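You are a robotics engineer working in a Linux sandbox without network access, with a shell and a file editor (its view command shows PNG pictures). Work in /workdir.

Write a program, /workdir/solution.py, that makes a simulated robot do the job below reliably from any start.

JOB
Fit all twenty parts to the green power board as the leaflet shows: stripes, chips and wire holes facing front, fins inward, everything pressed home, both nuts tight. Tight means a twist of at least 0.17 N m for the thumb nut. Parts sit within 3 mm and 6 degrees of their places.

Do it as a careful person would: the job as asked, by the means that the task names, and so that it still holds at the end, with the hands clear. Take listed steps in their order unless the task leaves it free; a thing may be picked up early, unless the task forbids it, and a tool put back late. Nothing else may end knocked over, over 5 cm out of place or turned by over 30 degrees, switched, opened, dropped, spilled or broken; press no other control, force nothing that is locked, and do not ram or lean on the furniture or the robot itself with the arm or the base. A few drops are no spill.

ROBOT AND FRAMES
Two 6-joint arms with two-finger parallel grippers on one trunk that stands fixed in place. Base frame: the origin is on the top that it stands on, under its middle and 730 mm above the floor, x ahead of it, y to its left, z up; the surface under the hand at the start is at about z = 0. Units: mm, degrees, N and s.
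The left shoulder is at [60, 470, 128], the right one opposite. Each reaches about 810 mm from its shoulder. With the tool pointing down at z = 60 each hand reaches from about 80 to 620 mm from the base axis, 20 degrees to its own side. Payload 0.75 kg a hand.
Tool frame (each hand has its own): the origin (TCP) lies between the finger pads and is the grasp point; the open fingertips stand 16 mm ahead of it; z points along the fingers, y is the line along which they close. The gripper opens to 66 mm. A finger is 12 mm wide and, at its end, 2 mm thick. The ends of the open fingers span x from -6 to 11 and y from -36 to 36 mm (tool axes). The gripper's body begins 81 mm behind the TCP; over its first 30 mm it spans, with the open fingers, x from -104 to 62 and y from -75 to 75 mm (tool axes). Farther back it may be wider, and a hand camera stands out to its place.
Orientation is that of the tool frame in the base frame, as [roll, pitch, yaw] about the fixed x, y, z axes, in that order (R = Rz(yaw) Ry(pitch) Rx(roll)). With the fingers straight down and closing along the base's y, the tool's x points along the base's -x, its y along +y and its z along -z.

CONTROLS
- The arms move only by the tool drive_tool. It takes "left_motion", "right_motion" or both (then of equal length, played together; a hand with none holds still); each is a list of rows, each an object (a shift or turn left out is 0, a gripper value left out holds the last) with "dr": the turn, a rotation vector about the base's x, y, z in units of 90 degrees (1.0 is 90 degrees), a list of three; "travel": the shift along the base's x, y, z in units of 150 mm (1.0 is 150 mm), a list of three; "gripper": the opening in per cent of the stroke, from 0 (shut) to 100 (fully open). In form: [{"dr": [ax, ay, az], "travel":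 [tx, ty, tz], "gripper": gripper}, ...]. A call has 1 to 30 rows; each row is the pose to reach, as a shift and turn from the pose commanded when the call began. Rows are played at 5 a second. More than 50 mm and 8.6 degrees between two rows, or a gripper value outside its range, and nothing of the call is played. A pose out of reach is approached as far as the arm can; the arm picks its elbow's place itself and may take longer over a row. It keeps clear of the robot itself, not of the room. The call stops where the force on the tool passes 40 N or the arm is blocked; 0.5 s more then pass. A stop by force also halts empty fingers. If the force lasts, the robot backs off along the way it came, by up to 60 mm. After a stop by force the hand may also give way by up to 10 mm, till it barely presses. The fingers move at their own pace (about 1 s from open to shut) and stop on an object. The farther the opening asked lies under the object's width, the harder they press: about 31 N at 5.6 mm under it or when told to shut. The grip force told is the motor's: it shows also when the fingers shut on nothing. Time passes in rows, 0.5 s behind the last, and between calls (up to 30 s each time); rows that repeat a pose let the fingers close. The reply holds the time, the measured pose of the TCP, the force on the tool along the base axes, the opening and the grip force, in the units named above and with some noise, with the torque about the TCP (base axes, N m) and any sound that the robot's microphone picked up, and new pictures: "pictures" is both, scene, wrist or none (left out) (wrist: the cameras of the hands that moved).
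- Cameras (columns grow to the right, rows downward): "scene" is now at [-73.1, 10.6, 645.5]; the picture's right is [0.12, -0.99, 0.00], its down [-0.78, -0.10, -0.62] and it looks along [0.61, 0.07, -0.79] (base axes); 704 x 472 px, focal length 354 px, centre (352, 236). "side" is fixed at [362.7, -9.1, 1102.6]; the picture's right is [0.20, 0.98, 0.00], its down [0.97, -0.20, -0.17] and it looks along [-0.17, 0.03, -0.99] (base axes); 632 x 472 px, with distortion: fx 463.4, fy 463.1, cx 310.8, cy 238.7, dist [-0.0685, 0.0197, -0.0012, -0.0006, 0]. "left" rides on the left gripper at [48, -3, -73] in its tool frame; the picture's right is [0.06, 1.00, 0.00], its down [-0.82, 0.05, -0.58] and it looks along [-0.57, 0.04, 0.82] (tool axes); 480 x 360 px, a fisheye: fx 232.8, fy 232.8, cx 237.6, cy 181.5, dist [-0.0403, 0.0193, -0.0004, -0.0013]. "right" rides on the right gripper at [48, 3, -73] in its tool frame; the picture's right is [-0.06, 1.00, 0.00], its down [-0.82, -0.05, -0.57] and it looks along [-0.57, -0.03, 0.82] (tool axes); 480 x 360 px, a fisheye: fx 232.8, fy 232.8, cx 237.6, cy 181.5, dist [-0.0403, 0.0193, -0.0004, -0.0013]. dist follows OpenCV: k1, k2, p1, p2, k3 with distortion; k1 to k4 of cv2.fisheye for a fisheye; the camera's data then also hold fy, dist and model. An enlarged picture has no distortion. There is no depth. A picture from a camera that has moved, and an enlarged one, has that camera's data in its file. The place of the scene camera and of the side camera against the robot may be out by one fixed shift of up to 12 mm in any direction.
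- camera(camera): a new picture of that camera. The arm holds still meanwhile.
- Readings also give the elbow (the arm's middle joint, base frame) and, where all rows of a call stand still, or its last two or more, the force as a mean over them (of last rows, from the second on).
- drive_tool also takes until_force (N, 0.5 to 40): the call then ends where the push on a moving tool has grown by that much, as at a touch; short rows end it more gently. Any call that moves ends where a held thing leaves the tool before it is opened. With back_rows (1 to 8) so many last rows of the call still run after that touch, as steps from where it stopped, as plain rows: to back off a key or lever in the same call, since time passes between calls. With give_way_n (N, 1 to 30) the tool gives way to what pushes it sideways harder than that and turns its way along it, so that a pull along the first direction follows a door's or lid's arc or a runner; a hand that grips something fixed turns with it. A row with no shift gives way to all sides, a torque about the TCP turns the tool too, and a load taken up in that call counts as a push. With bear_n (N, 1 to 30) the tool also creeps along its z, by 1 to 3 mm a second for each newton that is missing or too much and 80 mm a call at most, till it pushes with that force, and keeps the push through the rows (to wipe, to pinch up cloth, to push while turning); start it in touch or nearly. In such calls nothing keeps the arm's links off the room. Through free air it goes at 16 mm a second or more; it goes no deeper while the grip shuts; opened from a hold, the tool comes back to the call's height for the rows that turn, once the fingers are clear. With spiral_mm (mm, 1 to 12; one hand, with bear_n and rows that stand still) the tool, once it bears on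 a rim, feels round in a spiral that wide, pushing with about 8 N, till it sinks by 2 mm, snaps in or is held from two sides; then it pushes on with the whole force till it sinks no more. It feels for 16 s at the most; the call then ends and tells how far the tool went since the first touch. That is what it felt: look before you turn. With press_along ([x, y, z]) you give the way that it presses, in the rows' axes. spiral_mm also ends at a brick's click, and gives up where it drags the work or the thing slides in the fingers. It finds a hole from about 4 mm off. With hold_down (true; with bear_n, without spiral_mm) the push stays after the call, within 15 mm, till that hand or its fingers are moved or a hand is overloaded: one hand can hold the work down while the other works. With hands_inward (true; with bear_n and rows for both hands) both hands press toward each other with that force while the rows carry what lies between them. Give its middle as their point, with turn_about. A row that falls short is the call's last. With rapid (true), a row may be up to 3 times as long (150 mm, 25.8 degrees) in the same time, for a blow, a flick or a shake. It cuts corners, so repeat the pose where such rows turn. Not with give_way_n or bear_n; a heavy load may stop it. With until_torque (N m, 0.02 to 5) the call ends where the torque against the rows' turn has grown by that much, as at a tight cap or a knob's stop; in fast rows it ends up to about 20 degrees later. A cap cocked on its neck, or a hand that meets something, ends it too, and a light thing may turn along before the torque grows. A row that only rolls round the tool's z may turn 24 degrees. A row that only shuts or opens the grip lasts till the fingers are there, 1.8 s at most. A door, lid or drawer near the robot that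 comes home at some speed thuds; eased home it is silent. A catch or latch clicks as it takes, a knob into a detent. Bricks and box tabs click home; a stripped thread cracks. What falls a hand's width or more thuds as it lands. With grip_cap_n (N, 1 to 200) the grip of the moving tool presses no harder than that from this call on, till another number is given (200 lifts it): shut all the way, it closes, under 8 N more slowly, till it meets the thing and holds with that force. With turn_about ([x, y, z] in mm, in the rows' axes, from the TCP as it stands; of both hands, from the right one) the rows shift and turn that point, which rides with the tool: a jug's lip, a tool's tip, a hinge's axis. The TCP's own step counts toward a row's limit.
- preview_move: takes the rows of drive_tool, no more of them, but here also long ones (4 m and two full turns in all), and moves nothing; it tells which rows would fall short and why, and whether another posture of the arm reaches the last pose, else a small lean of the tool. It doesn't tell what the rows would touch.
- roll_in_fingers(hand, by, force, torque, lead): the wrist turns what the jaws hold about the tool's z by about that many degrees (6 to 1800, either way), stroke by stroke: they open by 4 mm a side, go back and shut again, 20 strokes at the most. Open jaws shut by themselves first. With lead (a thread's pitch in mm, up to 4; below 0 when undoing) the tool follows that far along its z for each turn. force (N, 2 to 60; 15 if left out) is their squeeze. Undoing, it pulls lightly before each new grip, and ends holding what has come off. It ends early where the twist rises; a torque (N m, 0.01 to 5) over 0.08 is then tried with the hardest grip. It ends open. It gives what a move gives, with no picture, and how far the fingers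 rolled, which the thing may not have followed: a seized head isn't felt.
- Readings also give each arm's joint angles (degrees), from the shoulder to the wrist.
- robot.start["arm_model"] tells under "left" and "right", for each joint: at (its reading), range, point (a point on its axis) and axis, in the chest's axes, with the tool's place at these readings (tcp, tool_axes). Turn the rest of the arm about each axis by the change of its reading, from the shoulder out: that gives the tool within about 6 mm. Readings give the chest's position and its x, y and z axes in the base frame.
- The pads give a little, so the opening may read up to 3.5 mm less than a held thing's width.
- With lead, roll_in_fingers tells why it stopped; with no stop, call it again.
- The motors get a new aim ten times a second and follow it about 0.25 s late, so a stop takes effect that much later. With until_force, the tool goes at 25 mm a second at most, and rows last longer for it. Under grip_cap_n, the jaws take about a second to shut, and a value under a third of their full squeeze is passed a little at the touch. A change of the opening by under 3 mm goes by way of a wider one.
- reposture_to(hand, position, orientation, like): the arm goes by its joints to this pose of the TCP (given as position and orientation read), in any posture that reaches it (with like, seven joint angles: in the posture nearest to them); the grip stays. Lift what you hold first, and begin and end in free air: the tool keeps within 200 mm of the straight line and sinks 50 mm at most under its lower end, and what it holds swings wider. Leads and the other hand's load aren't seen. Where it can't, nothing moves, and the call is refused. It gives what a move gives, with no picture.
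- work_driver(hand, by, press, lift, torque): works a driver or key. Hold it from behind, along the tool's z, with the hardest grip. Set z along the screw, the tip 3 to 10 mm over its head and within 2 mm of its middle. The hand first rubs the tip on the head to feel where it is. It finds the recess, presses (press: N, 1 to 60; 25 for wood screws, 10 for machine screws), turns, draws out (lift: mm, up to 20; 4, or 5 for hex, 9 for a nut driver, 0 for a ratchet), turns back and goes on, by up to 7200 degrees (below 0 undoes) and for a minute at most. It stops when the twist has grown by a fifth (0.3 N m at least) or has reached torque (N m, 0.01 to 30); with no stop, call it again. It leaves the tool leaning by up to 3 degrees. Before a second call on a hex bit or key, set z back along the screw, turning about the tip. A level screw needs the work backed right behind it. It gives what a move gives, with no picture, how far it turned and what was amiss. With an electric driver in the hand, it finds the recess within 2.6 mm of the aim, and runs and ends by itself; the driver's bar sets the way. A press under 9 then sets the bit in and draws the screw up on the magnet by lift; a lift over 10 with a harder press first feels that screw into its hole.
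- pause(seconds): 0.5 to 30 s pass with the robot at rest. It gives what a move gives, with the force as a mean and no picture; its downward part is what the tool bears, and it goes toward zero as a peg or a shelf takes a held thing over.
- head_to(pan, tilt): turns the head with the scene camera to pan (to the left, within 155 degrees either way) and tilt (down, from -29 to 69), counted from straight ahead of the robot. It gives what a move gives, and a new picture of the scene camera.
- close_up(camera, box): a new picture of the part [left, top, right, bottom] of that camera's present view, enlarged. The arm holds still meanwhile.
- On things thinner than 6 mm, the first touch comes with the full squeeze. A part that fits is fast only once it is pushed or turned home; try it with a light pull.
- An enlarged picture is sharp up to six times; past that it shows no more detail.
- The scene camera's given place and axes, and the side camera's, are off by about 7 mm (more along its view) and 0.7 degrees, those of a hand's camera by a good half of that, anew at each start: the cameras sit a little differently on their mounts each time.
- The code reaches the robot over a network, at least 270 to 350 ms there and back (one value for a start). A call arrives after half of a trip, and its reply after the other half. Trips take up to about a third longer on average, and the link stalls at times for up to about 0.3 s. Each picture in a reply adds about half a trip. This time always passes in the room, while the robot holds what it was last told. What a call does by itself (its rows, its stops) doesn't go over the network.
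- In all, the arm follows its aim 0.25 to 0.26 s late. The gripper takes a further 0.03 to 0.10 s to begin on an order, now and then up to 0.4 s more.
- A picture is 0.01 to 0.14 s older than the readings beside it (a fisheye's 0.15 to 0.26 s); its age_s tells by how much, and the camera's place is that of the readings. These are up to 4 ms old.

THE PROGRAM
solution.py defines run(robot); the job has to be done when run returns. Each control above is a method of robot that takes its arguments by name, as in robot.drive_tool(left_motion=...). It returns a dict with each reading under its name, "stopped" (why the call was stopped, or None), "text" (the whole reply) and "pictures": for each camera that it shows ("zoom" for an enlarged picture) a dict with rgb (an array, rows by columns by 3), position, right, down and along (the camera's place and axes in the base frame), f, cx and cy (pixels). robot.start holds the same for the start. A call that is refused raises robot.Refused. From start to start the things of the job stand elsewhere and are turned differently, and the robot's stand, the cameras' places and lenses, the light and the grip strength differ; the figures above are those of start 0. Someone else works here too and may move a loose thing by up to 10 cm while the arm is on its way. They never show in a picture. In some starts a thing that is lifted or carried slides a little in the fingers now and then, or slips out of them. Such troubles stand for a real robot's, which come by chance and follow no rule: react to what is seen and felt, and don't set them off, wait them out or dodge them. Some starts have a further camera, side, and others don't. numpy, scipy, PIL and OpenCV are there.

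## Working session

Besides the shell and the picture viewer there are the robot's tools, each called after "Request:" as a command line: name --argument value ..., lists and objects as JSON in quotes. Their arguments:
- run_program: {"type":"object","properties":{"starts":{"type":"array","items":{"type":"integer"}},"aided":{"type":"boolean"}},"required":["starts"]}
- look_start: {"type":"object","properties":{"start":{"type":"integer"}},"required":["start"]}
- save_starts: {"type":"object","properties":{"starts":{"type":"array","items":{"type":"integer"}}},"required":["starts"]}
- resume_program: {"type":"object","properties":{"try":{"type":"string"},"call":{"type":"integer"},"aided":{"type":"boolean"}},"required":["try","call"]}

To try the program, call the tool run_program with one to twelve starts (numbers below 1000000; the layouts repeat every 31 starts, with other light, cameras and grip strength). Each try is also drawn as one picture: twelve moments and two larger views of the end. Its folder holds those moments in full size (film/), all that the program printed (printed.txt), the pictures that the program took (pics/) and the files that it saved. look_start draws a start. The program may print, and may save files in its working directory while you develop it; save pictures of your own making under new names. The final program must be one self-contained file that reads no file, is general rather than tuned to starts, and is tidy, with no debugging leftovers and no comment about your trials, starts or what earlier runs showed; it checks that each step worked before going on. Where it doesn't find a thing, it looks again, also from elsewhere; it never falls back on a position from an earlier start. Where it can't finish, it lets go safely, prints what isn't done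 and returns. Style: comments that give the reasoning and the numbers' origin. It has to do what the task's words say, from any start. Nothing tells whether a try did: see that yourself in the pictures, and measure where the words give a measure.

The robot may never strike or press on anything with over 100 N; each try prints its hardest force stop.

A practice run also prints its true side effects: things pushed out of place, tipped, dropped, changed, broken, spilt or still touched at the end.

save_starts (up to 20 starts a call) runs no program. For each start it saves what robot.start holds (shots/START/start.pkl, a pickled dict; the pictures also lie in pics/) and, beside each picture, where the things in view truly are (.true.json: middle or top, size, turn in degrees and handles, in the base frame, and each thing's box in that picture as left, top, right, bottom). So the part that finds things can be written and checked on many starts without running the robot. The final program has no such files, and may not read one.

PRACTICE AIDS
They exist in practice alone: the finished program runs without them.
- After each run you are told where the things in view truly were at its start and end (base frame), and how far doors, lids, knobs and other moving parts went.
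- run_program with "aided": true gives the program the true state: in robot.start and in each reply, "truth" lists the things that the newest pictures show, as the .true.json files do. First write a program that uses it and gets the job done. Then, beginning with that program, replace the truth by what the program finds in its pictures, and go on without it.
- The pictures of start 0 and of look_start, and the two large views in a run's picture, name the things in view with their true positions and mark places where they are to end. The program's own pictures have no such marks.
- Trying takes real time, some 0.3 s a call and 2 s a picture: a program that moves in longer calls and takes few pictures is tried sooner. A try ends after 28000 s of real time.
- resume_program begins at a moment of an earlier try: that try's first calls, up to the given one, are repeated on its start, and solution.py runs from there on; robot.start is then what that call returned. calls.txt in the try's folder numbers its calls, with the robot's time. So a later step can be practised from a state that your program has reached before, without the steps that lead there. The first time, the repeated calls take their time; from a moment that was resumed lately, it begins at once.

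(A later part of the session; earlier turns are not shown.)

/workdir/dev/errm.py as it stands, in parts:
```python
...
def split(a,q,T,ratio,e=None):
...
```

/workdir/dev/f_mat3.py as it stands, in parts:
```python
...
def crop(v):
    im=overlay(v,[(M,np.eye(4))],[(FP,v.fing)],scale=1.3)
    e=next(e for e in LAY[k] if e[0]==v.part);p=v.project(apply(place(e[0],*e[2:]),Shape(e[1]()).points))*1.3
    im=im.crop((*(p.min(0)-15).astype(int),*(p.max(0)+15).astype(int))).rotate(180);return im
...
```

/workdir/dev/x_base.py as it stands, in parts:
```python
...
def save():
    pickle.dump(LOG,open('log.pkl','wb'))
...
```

View /workdir/runs/048_start109/film.png

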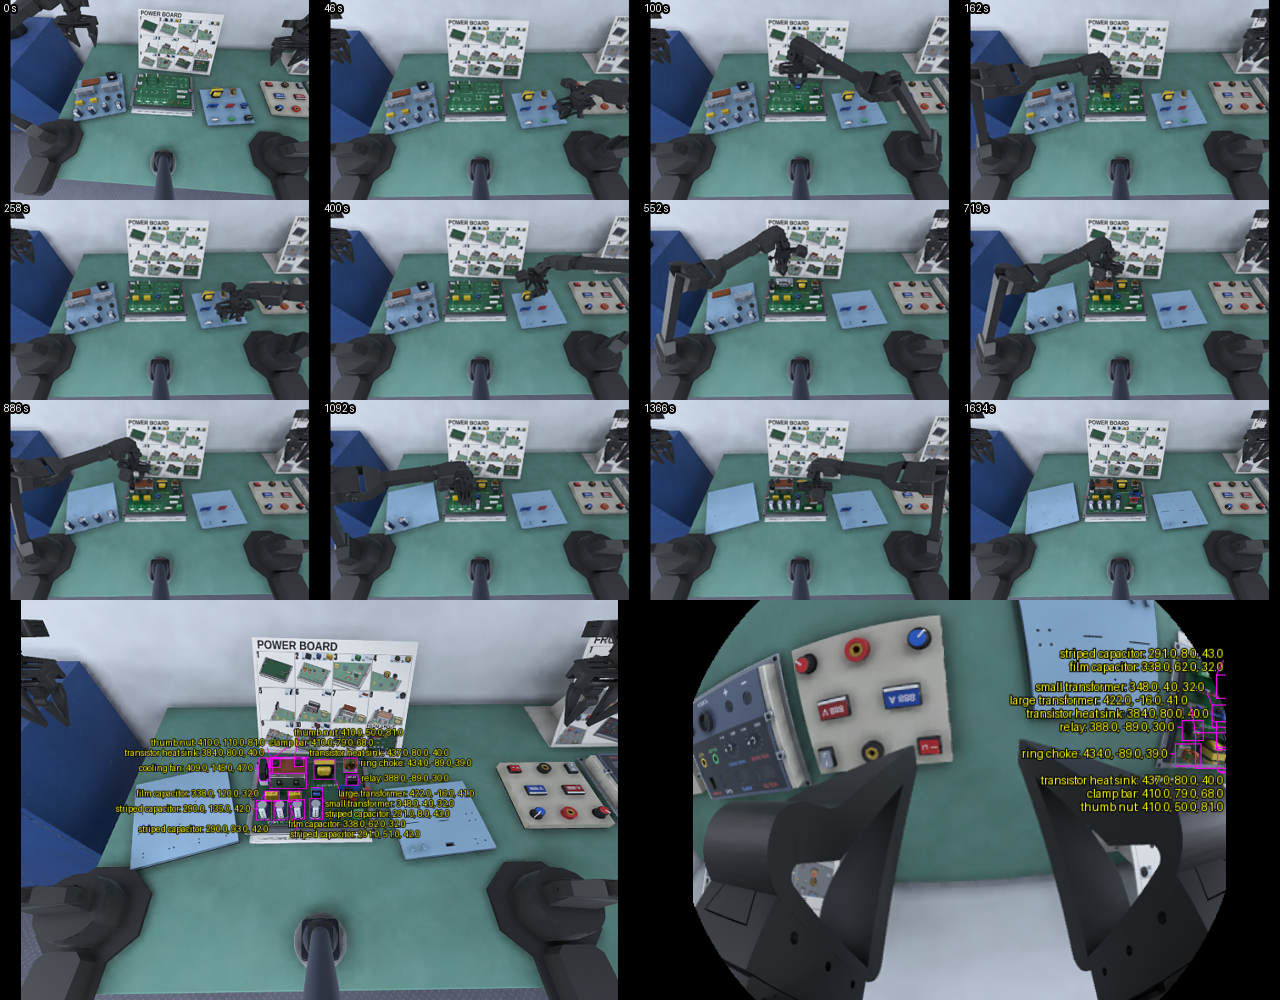

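```bash
cd /workdir && cat > dev/lastpics.py <<'E'
"""lastpics.py run starts... : last head close-up of each try"""
import sys,glob
from PIL import Image, ImageDraw
run=sys.argv[1]; ss=sys.argv[2:]
S=Image.new('RGB',(704*2,472*((len(ss)+1)//2)))
for k,s in enumerate(ss):
    fs=sorted(glob.glob(f'/workdir/runs/{run}_start{s}/pics/*_zoom.png'),key=lambda f:int(f.split('/')[-1].split('_')[0]))
    f=[f for f in fs if Image.open(f).size[0]>600][-1]
    im=Image.open(f).convert('RGB'); ImageDraw.Draw(im).text((5,5),s+' '+f.split('/')[-1]+' of '+fs[-1].split('/')[-1],fill=(255,255,0))
    S.paste(im,((k%2)*704,(k//2)*472))
S.save('/workdir/tmp/m.png')
E
python dev/lastpics.py 048 24 25 26 27 28 29 && cp tmp/m.png tmp/m1.png && python dev/lastpics.py 048 30 105 106 107 108 109 && cp tmp/m.png tmp/m2.png
```

```text
(no output)
```

View /workdir/tmp/m1.png

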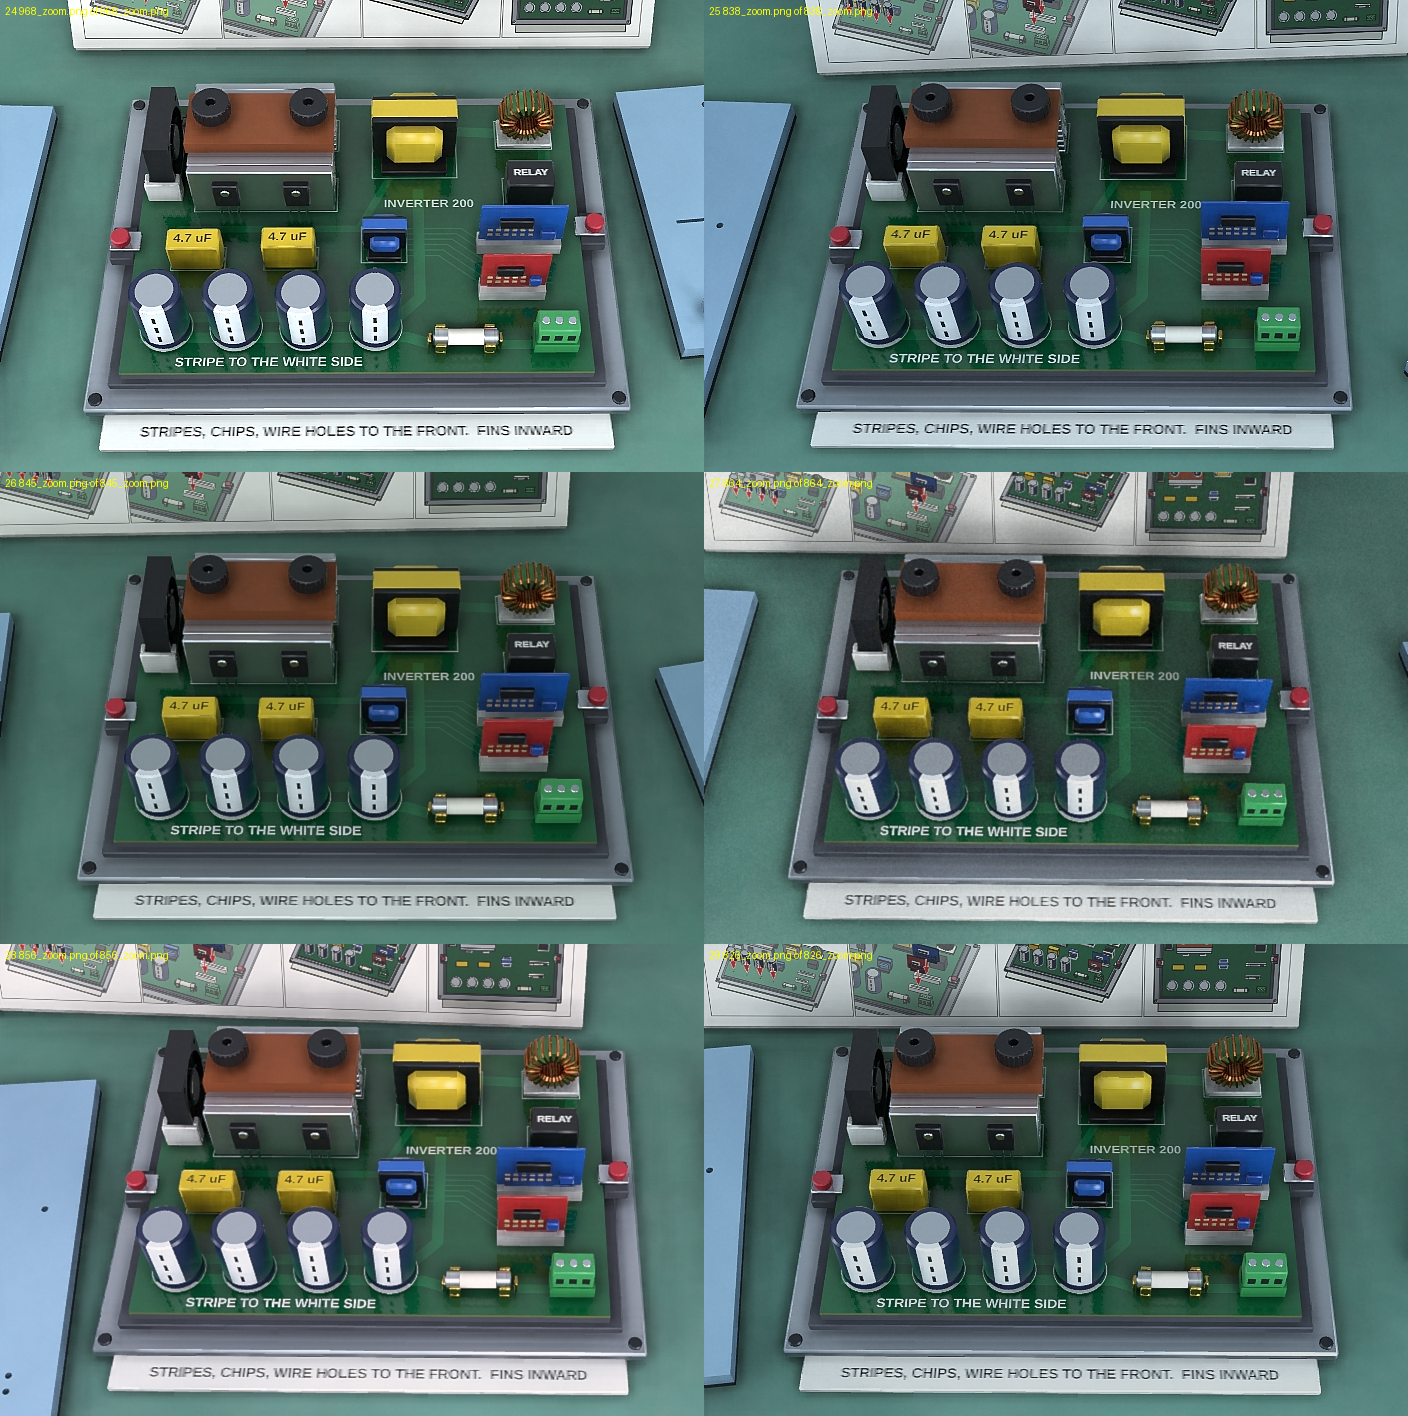

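View /workdir/tmp/m2.png

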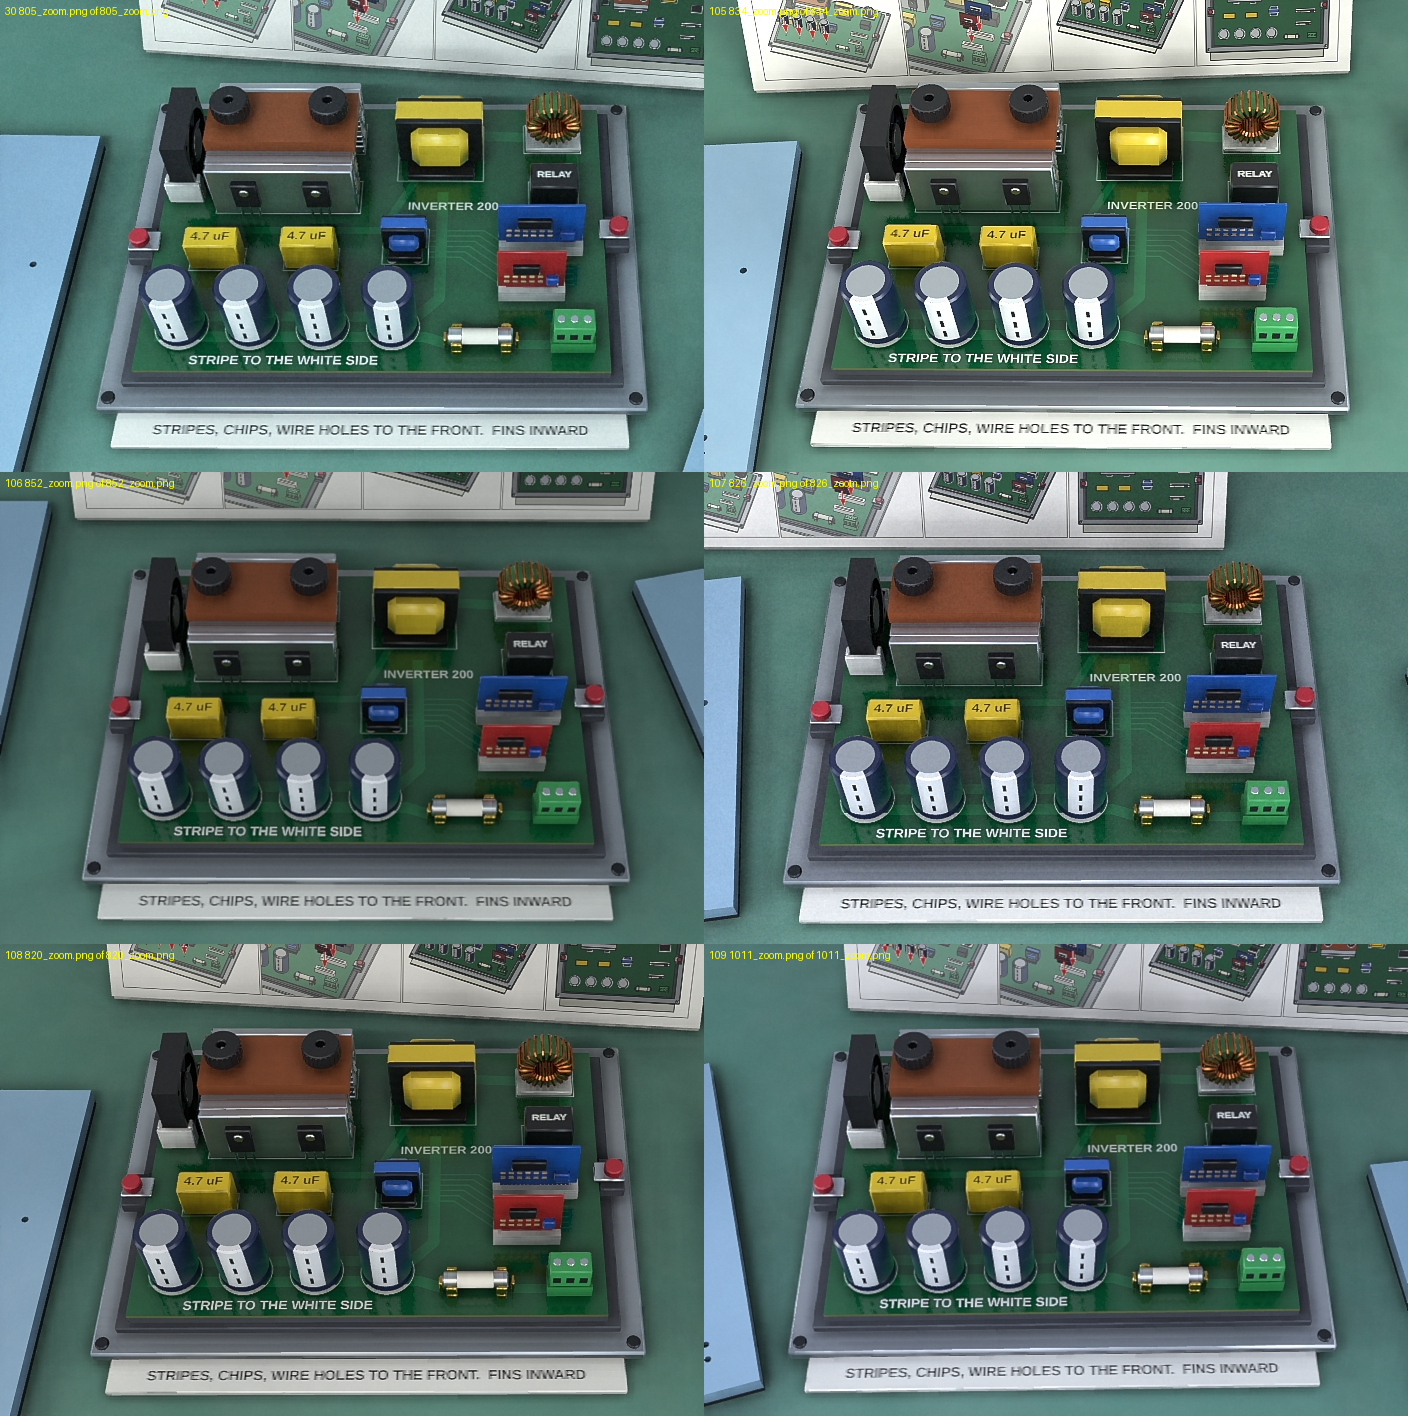

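```bash
cd /workdir && python - <<'E'
import glob
from PIL import Image, ImageDraw
def last(s):
    fs=sorted(glob.glob(f'runs/048_start{s}/pics/*_zoom.png'),key=lambda f:int(f.split('/')[-1].split('_')[0])); return fs
S=Image.new('RGB',(1440,1000))
for k,s in enumerate((108,105,30)):
    im=Image.open(last(s)[-1]).convert('RGB').crop((470,185,610,315)).resize((480,446),Image.LANCZOS); ImageDraw.Draw(im).text((5,5),str(s),fill=(255,255,0)); S.paste(im,(480*k,0))
    im=Image.open(last(s)[-2]).convert('RGB'); S.paste(im,(480*k,480))
S.save('tmp/m.png')
E
for s in 108 105 30; do echo == $s; tail -42 runs/048_start$s/calls.txt | awk '{printf "%s:%s:%s ", $1,$2,substr($4,1,5)}'; echo; done
```

```text
== 108
717:1277.7:close 718:1279.3:drive 719:1280.8:drive 720:1282.3:drive 721:1283.8:drive 722:1286.3:drive 723:1288.5:drive 724:1289.8:drive 725:1292.2:drive 726:1292.5:close 727:1296.9:drive 728:1302.8:drive 729:1305.1:drive 730:1306.6:drive 731:1307.0:close 732:1309.4:drive 733:1309.8:close 734:1311.7:drive 735:1313.5:drive 736:1314.8:drive 737:1319.4:drive 738:1320.9:drive 739:1321.3:close 740:1323.7:drive 741:1326.0:drive 742:1328.0:drive 743:1328.4:close 744:1329.2:close 745:1331.1:drive 746:1331.5:close 747:1332.2:close 748:1333.9:drive 749:1335.5:drive 750:1337.2:drive 751:1338.5:drive 752:1340.3:drive 753:1341.6:drive 754:1343.9:drive 755:1344.3:close 756:1346.5:drive 757:1350.7:drive 758:1351.1:close 
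== 105
733:1213.1:drive 734:1215.3:drive 735:1217.3:drive 736:1218.5:drive 737:1220.9:drive 738:1221.3:close 739:1225.7:drive 740:1231.5:drive 741:1233.3:drive 742:1234.8:drive 743:1235.2:close 744:1237.5:drive 745:1237.9:close 746:1239.7:drive 747:1241.0:drive 748:1243.0:drive 749:1244.2:drive 750:1248.6:drive 751:1250.0:drive 752:1250.3:close 753:1252.5:drive 754:1255.0:drive 755:1256.7:drive 756:1257.0:close 757:1257.7:close 758:1259.4:drive 759:1259.7:close 760:1260.4:close 761:1261.9:drive 762:1263.1:drive 763:1264.4:drive 764:1266.0:drive 765:1267.4:drive 766:1268.8:drive 767:1271.0:drive 768:1273.0:drive 769:1274.2:drive 770:1276.5:drive 771:1276.8:close 772:1278.7:drive 773:1282.8:drive 774:1283.1:close 
== 30
704:1245.0:drive 705:1246.2:drive 706:1247.7:drive 707:1249.2:drive 708:1250.7:drive 709:1253.0:drive 710:1255.1:drive 711:1256.3:drive 712:1258.6:drive 713:1259.0:close 714:1263.2:drive 715:1265.4:drive 716:1266.9:drive 717:1267.3:close 718:1269.7:drive 719:1270.0:close 720:1271.6:drive 721:1273.6:drive 722:1274.8:drive 723:1279.3:drive 724:1280.8:drive 725:1281.1:close 726:1283.4:drive 727:1285.7:drive 728:1287.4:drive 729:1287.7:close 730:1288.5:close 731:1290.3:drive 732:1291.7:drive 733:1292.0:close 734:1292.8:close 735:1294.3:drive 736:1295.8:drive 737:1297.3:drive 738:1299.5:drive 739:1301.6:drive 740:1302.9:drive 741:1305.2:drive 742:1305.5:close 743:1307.3:drive 744:1311.6:drive 745:1311.9:close 
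```

View /workdir/tmp/m.png

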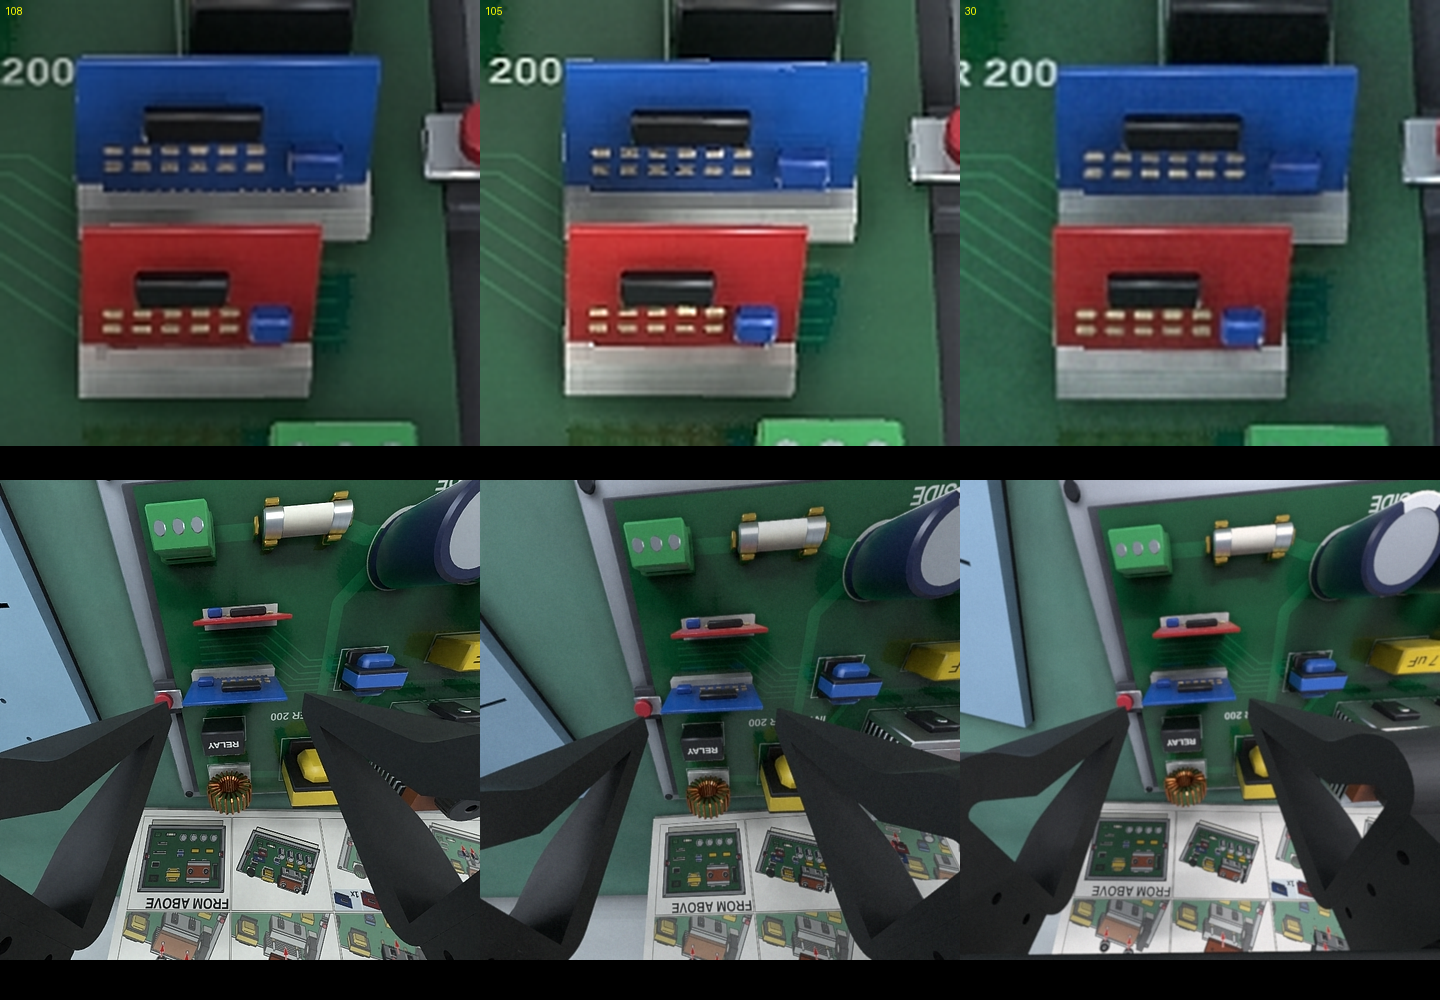

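```bash
cd /workdir && cat > dev/scan.py <<'E'
"""scan.py run starts: head close-ups after the survey (= searches and inspections), and long gaps between calls"""
import sys,glob,json
from PIL import Image
run=sys.argv[1]
for s in sys.argv[2:]:
    d=f'/workdir/runs/{run}_start{s}'
    calls=[l.split() for l in open(d+'/calls.txt') if l[0].isdigit()]
    cu=[c for c in calls if c[3] in('close_up',)]
    fs=sorted(glob.glob(d+'/pics/*_zoom.png'),key=lambda f:int(f.split('/')[-1].split('_')[0]))
    head=[(int(c[0]),float(c[1])) for c,f in zip(cu,fs) if Image.open(f).size[0]>600]
    groups=[]
    for n,t in head:
        if groups and n-groups[-1][-1][0]<=2: groups[-1].append((n,t))
        else: groups.append([(n,t)])
    print(s,len(cu),len(fs),'head:',[(g[0][0],round(g[0][1]),len(g)) for g in groups], 'repos',[(int(c[0]),round(float(c[1]))) for c in calls if c[3].startswith('repos')][2:])
E
python dev/scan.py 048 24 25 26 27 28 29 30 105 106 107 108 109; head -5 runs/048_start109/calls.txt; cat runs/048_start109/pics/1011_zoom.json
```

```text
24 260 260 head: [(14, 14, 11), (259, 392, 12), (306, 478, 1), (470, 725, 12), (520, 803, 1), (906, 1458, 1)] repos [(251, 375), (611, 964), (695, 1126), (723, 1179), (753, 1245)]
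25 230 230 head: [(14, 15, 11), (359, 581, 12), (411, 669, 1), (776, 1359, 1)] repos [(294, 471), (434, 719), (500, 846), (583, 1000), (595, 1028), (624, 1085)]
26 209 209 head: [(14, 15, 11), (785, 1260, 1)] repos [(472, 748), (485, 764), (574, 934), (720, 1150)]
27 211 211 head: [(14, 15, 11), (803, 1340, 1)] repos [(89, 133), (182, 298), (239, 393), (305, 496), (468, 773), (483, 795), (566, 947), (576, 959), (589, 991), (649, 1114)]
28 208 208 head: [(14, 16, 11), (794, 1372, 1)] repos [(179, 299), (305, 511), (484, 828), (577, 1014), (608, 1074), (698, 1204)]
29 209 209 head: [(14, 18, 11), (766, 1352, 1)] repos [(58, 90), (184, 309), (302, 503), (366, 618), (480, 816), (497, 840), (584, 1015), (612, 1071), (732, 1294)]
30 208 208 head: [(14, 15, 11), (745, 1312, 1)] repos [(129, 206), (188, 315), (302, 506), (473, 806), (561, 982)]
105 208 208 head: [(14, 14, 11), (774, 1283, 1)] repos [(326, 514), (474, 771), (558, 938), (708, 1170)]
106 254 254 head: [(14, 17, 11), (357, 588, 14), (405, 662, 1), (652, 1134, 16), (702, 1241, 1), (791, 1401, 1)] repos [(291, 474), (321, 522), (487, 813), (573, 983), (632, 1098), (649, 1128), (699, 1235)]
107 209 209 head: [(14, 18, 11), (766, 1335, 1)] repos [(276, 460), (490, 819), (571, 971), (582, 1000), (611, 1054), (671, 1172)]
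108 208 208 head: [(14, 15, 11), (758, 1351, 1)] repos [(182, 310), (237, 407), (329, 561), (479, 825), (565, 1001), (595, 1061)]
109 255 255 head: [(14, 15, 11), (842, 1441, 16), (913, 1579, 1), (946, 1633, 1)] repos [(127, 199), (187, 305), (305, 502), (483, 806), (574, 973), (585, 1003), (614, 1066), (758, 1280), (807, 1374), (823, 1404), (876, 1518), (879, 1523), (889, 1540), (892, 1546)]
1 1.1 s reposture_to
2 3.3 s drive_tool
3 4.4 s drive_tool
4 4.7 s close_up
5 6.2 s drive_tool
{"position": [-77.6, 0.0, 639.7], "right": [-0.0003, -1.0, 0.0], "down": [-0.8286, 0.0002, -0.5599], "along": [0.5599, -0.0002, -0.8286], "f": 1178.1, "cx": 394.6, "cy": 266.2, "age_s": 0.046}
```

```bash
cd /workdir && cat > dev/seq.py <<'E'
"""seq.py run start from to [size] [step]: close-ups between two calls"""
import sys,glob
from PIL import Image, ImageDraw
run,s,a,b=sys.argv[1],sys.argv[2],int(sys.argv[3]),int(sys.argv[4]); z=int(sys.argv[5]) if len(sys.argv)>5 else 280
only=[int(x) for x in sys.argv[6].split(',')] if len(sys.argv)>6 else None
d=f'/workdir/runs/{run}_start{s}'
cu=[c for c in (l.split() for l in open(d+'/calls.txt') if l[0].isdigit()) if c[3]=='close_up']
fs=sorted(glob.glob(d+'/pics/*_zoom.png'),key=lambda f:int(f.split('/')[-1].split('_')[0]))
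sel=[(c,f) for c,f in zip(cu,fs) if a<=int(c[0])<=b and (not only or int(c[0]) in only)]
n=1400//z; S=Image.new('RGB',(n*z,z*((len(sel)+n-1)//n)))
for k,(c,f) in enumerate(sel):
    im=Image.open(f).convert('RGB'); im.thumbnail((z,z)); D=ImageDraw.Draw(im); D.rectangle((0,0,75,12),fill=0); D.text((2,1),c[0]+' '+c[1],fill=(255,255,0)); S.paste(im,((k%n)*z,(k//n)*z))
S.save('/workdir/tmp/m.png'); print(len(sel))
E
python dev/seq.py 048 109 745 842 280; awk '$1>=745 && $1<=842 {printf "%s:%s:%s ", $1,$2,substr($4,1,3)}' runs/048_start109/calls.txt
```

```text
23
745:1257.9:clo 746:1258.5:clo 747:1260.1:dri 748:1261.4:dri 749:1262.7:dri 750:1264.0:dri 751:1265.5:dri 752:1266.9:dri 753:1270.2:dri 754:1271.5:dri 755:1272.8:dri 756:1274.6:dri 757:1275.0:clo 758:1280.0:rep 759:1281.7:dri 760:1286.2:dri 761:1289.1:dri 762:1290.6:dri 763:1291.0:clo 764:1293.3:dri 765:1293.7:clo 766:1295.2:dri 767:1297.0:dri 768:1298.3:dri 769:1302.7:dri 770:1304.2:dri 771:1304.6:clo 772:1306.9:dri 773:1313.1:dri 774:1315.1:dri 775:1316.8:dri 776:1317.2:clo 777:1317.8:clo 778:1319.6:dri 779:1320.0:clo 780:1320.6:clo 781:1322.2:dri 782:1323.5:dri 783:1324.8:dri 784:1326.1:dri 785:1327.6:dri 786:1329.0:dri 787:1331.1:dri 788:1332.9:dri 789:1334.8:dri 790:1337.1:dri 791:1337.4:clo 792:1338.1:clo 793:1340.4:dri 794:1340.7:clo 795:1341.3:clo 796:1342.9:dri 797:1344.2:dri 798:1345.7:dri 799:1347.1:dri 800:1363.1:dri 801:1366.0:dri 802:1367.8:dri 803:1369.5:dri 804:1371.4:dri 805:1371.7:clo 806:1372.3:clo 807:1373.7:rep 808:1375.0:dri 809:1376.3:dri 810:1377.5:dri 811:1377.9:clo 812:1378.6:clo 813:1380.2:dri 814:1381.6:dri 815:1383.1:dri 816:1393.3:dri 817:1396.2:dri 818:1398.0:dri 819:1399.7:dri 820:1401.6:dri 821:1402.0:clo 822:1402.6:clo 823:1404.0:rep 824:1405.3:dri 825:1405.6:clo 826:1406.3:clo 827:1407.8:dri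 828:1409.3:dri 829:1410.7:dri 830:1413.0:dri 831:1414.9:dri 832:1416.8:dri 833:1418.8:dri 834:1421.0:dri 835:1426.9:dri 836:1429.1:dri 837:1431.5:dri 838:1433.4:dri 839:1434.6:dri 840:1436.9:dri 841:1440.8:dri 842:1441.1:clo 
```

View /workdir/tmp/m.png

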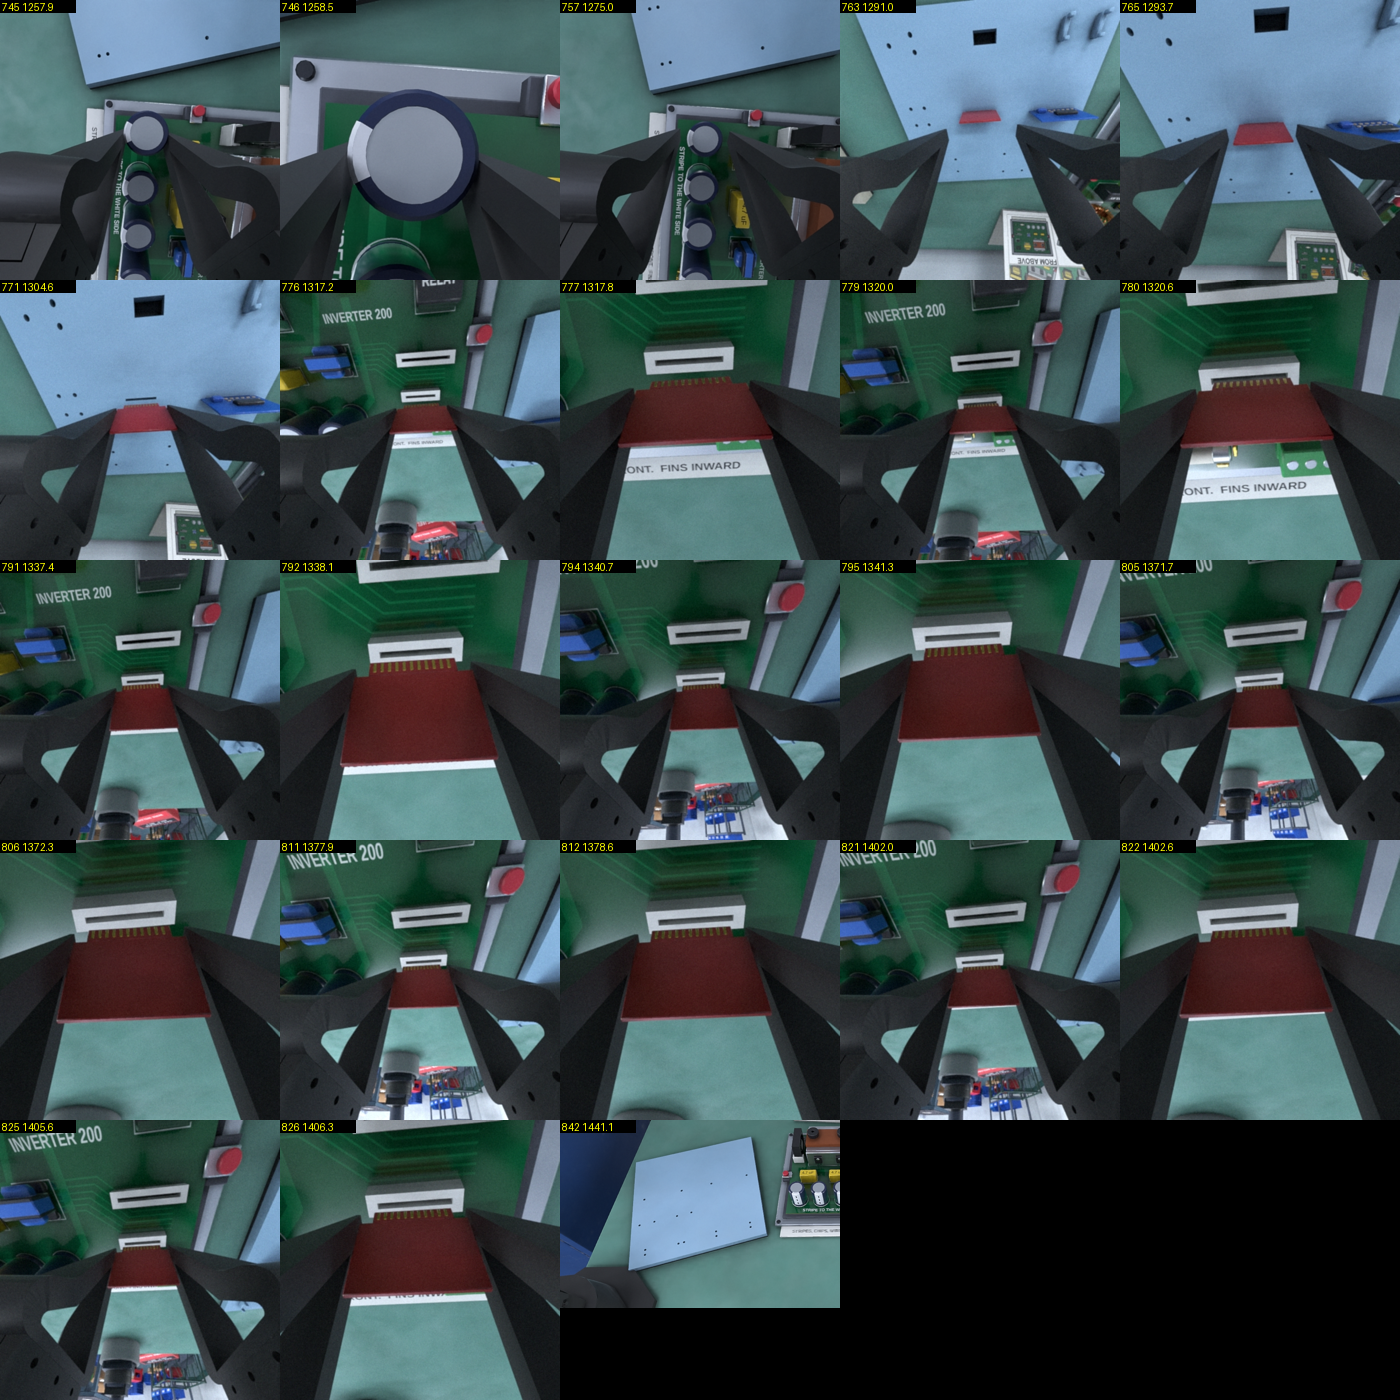

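```bash
cd /workdir && python dev/seq.py 048 24 228 306 233; awk '$1>=228 && $1<=262 {printf "%s:%s:%s ", $1,$2,substr($4,1,3)}' runs/048_start24/calls.txt
```

```text
29
228:343.1:clo 229:344.8:dri 230:346.0:dri 231:347.2:dri 232:348.6:dri 233:350.1:dri 234:352.1:dri 235:353.7:dri 236:355.5:dri 237:357.5:dri 238:357.8:clo 239:358.4:clo 240:359.8:dri 241:360.1:clo 242:360.7:clo 243:362.3:dri 244:363.5:dri 245:364.9:dri 246:366.3:dri 247:368.3:dri 248:369.9:dri 249:371.6:dri 250:373.5:dri 251:375.1:rep 252:377.1:dri 253:379.3:dri 254:381.5:dri 255:383.4:dri 256:384.6:dri 257:386.8:dri 258:391.2:dri 259:391.5:clo 260:392.4:clo 261:393.1:clo 262:393.7:clo 
```

View /workdir/tmp/m.png

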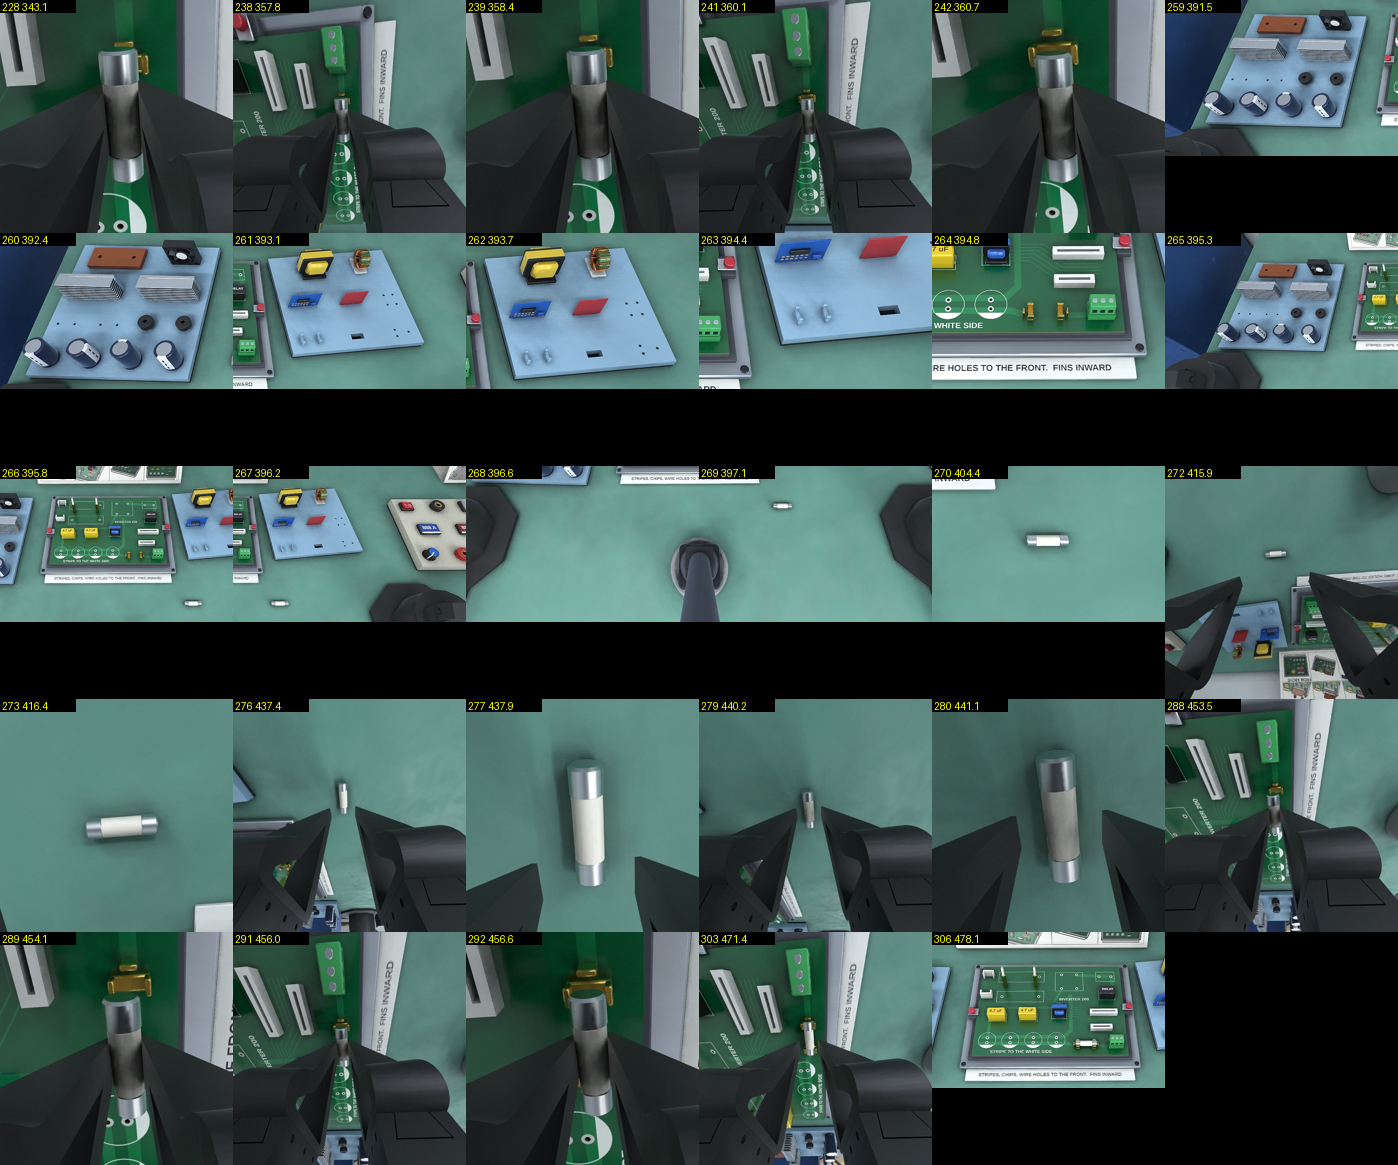

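```bash
cd /workdir && python dev/seq.py 048 24 180 228 233; awk '$1>=180 && $1<=228 {printf "%s:%s:%s ", $1,$2,substr($4,1,3)}' runs/048_start24/calls.txt; cp tmp/m.png tmp/m1.png; python dev/seq.py 048 24 452 490 233 ; cp tmp/m.png tmp/m2.png
```

```text
16
180:266.8:dri 181:267.1:clo 182:282.5:dri 183:286.9:dri 184:288.6:dri 185:288.8:clo 186:290.7:dri 187:291.9:dri 188:292.2:clo 189:294.2:dri 190:295.6:dri 191:297.6:dri 192:297.9:clo 193:300.0:dri 194:302.2:dri 195:303.8:dri 196:304.1:clo 197:304.7:clo 198:306.3:dri 199:306.6:clo 200:307.2:clo 201:308.6:dri 202:310.0:dri 203:311.4:dri 204:313.5:dri 205:315.1:dri 206:316.9:dri 207:319.1:dri 208:319.4:clo 209:320.0:clo 210:321.9:dri 211:322.2:clo 212:322.8:clo 213:324.2:dri 214:325.6:dri 215:326.8:dri 216:328.0:dri 217:329.5:dri 218:330.9:dri 219:332.9:dri 220:334.5:dri 221:336.3:dri 222:338.5:dri 223:338.8:clo 224:339.4:clo 225:341.1:dri 226:342.3:dri 227:342.6:clo 228:343.1:clo 19
```

View /workdir/tmp/m1.png

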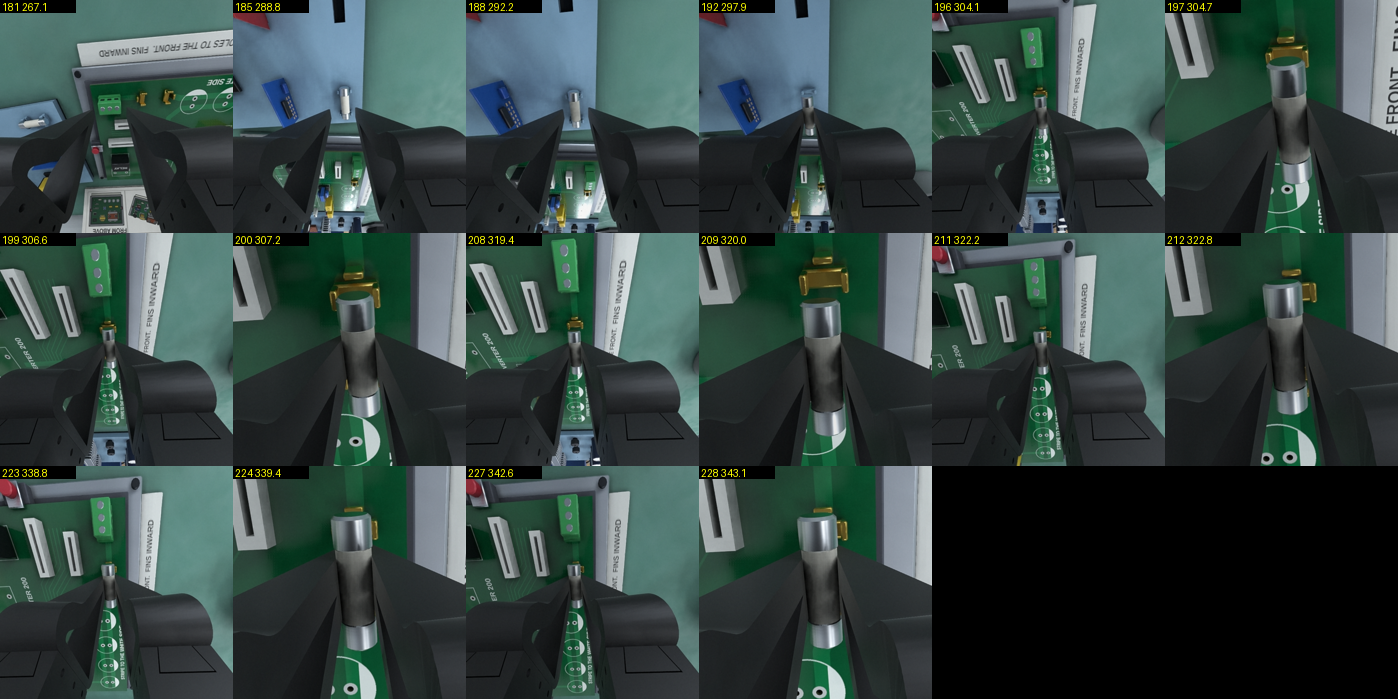

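View /workdir/tmp/m2.png

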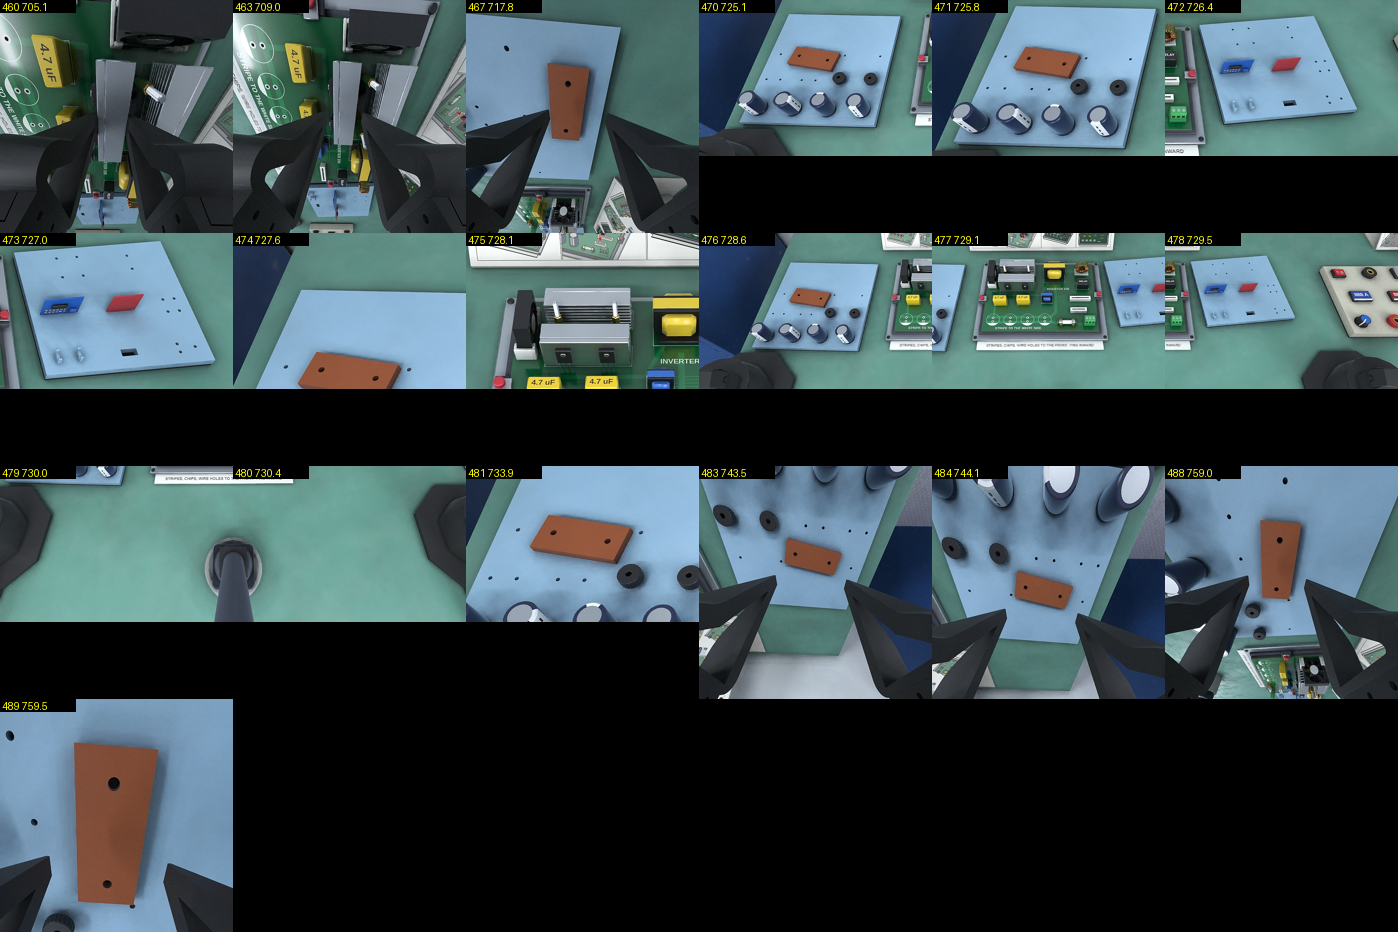

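```bash
cd /workdir && python dev/seq.py 048 25 335 374 200; cp tmp/m.png tmp/m1.png; python dev/seq.py 048 106 340 374 200 ; cp tmp/m.png tmp/m2.png;  python dev/seq.py 048 106 625 672 200 ; cp tmp/m.png tmp/m3.png; python - <<'E'
from PIL import Image
ims=[Image.open(f'/workdir/tmp/m{k}.png') for k in (1,2,3)]
S=Image.new('RGB',(1400,sum(i.size[1]+10 for i in ims)),(255,255,255)); y=0
for i in ims: S.paste(i,(0,y)); y+=i.size[1]+10
S.save('/workdir/tmp/m.png'); print(S.size)
E
```

```text
21
21
24
(1400, 2030)
```

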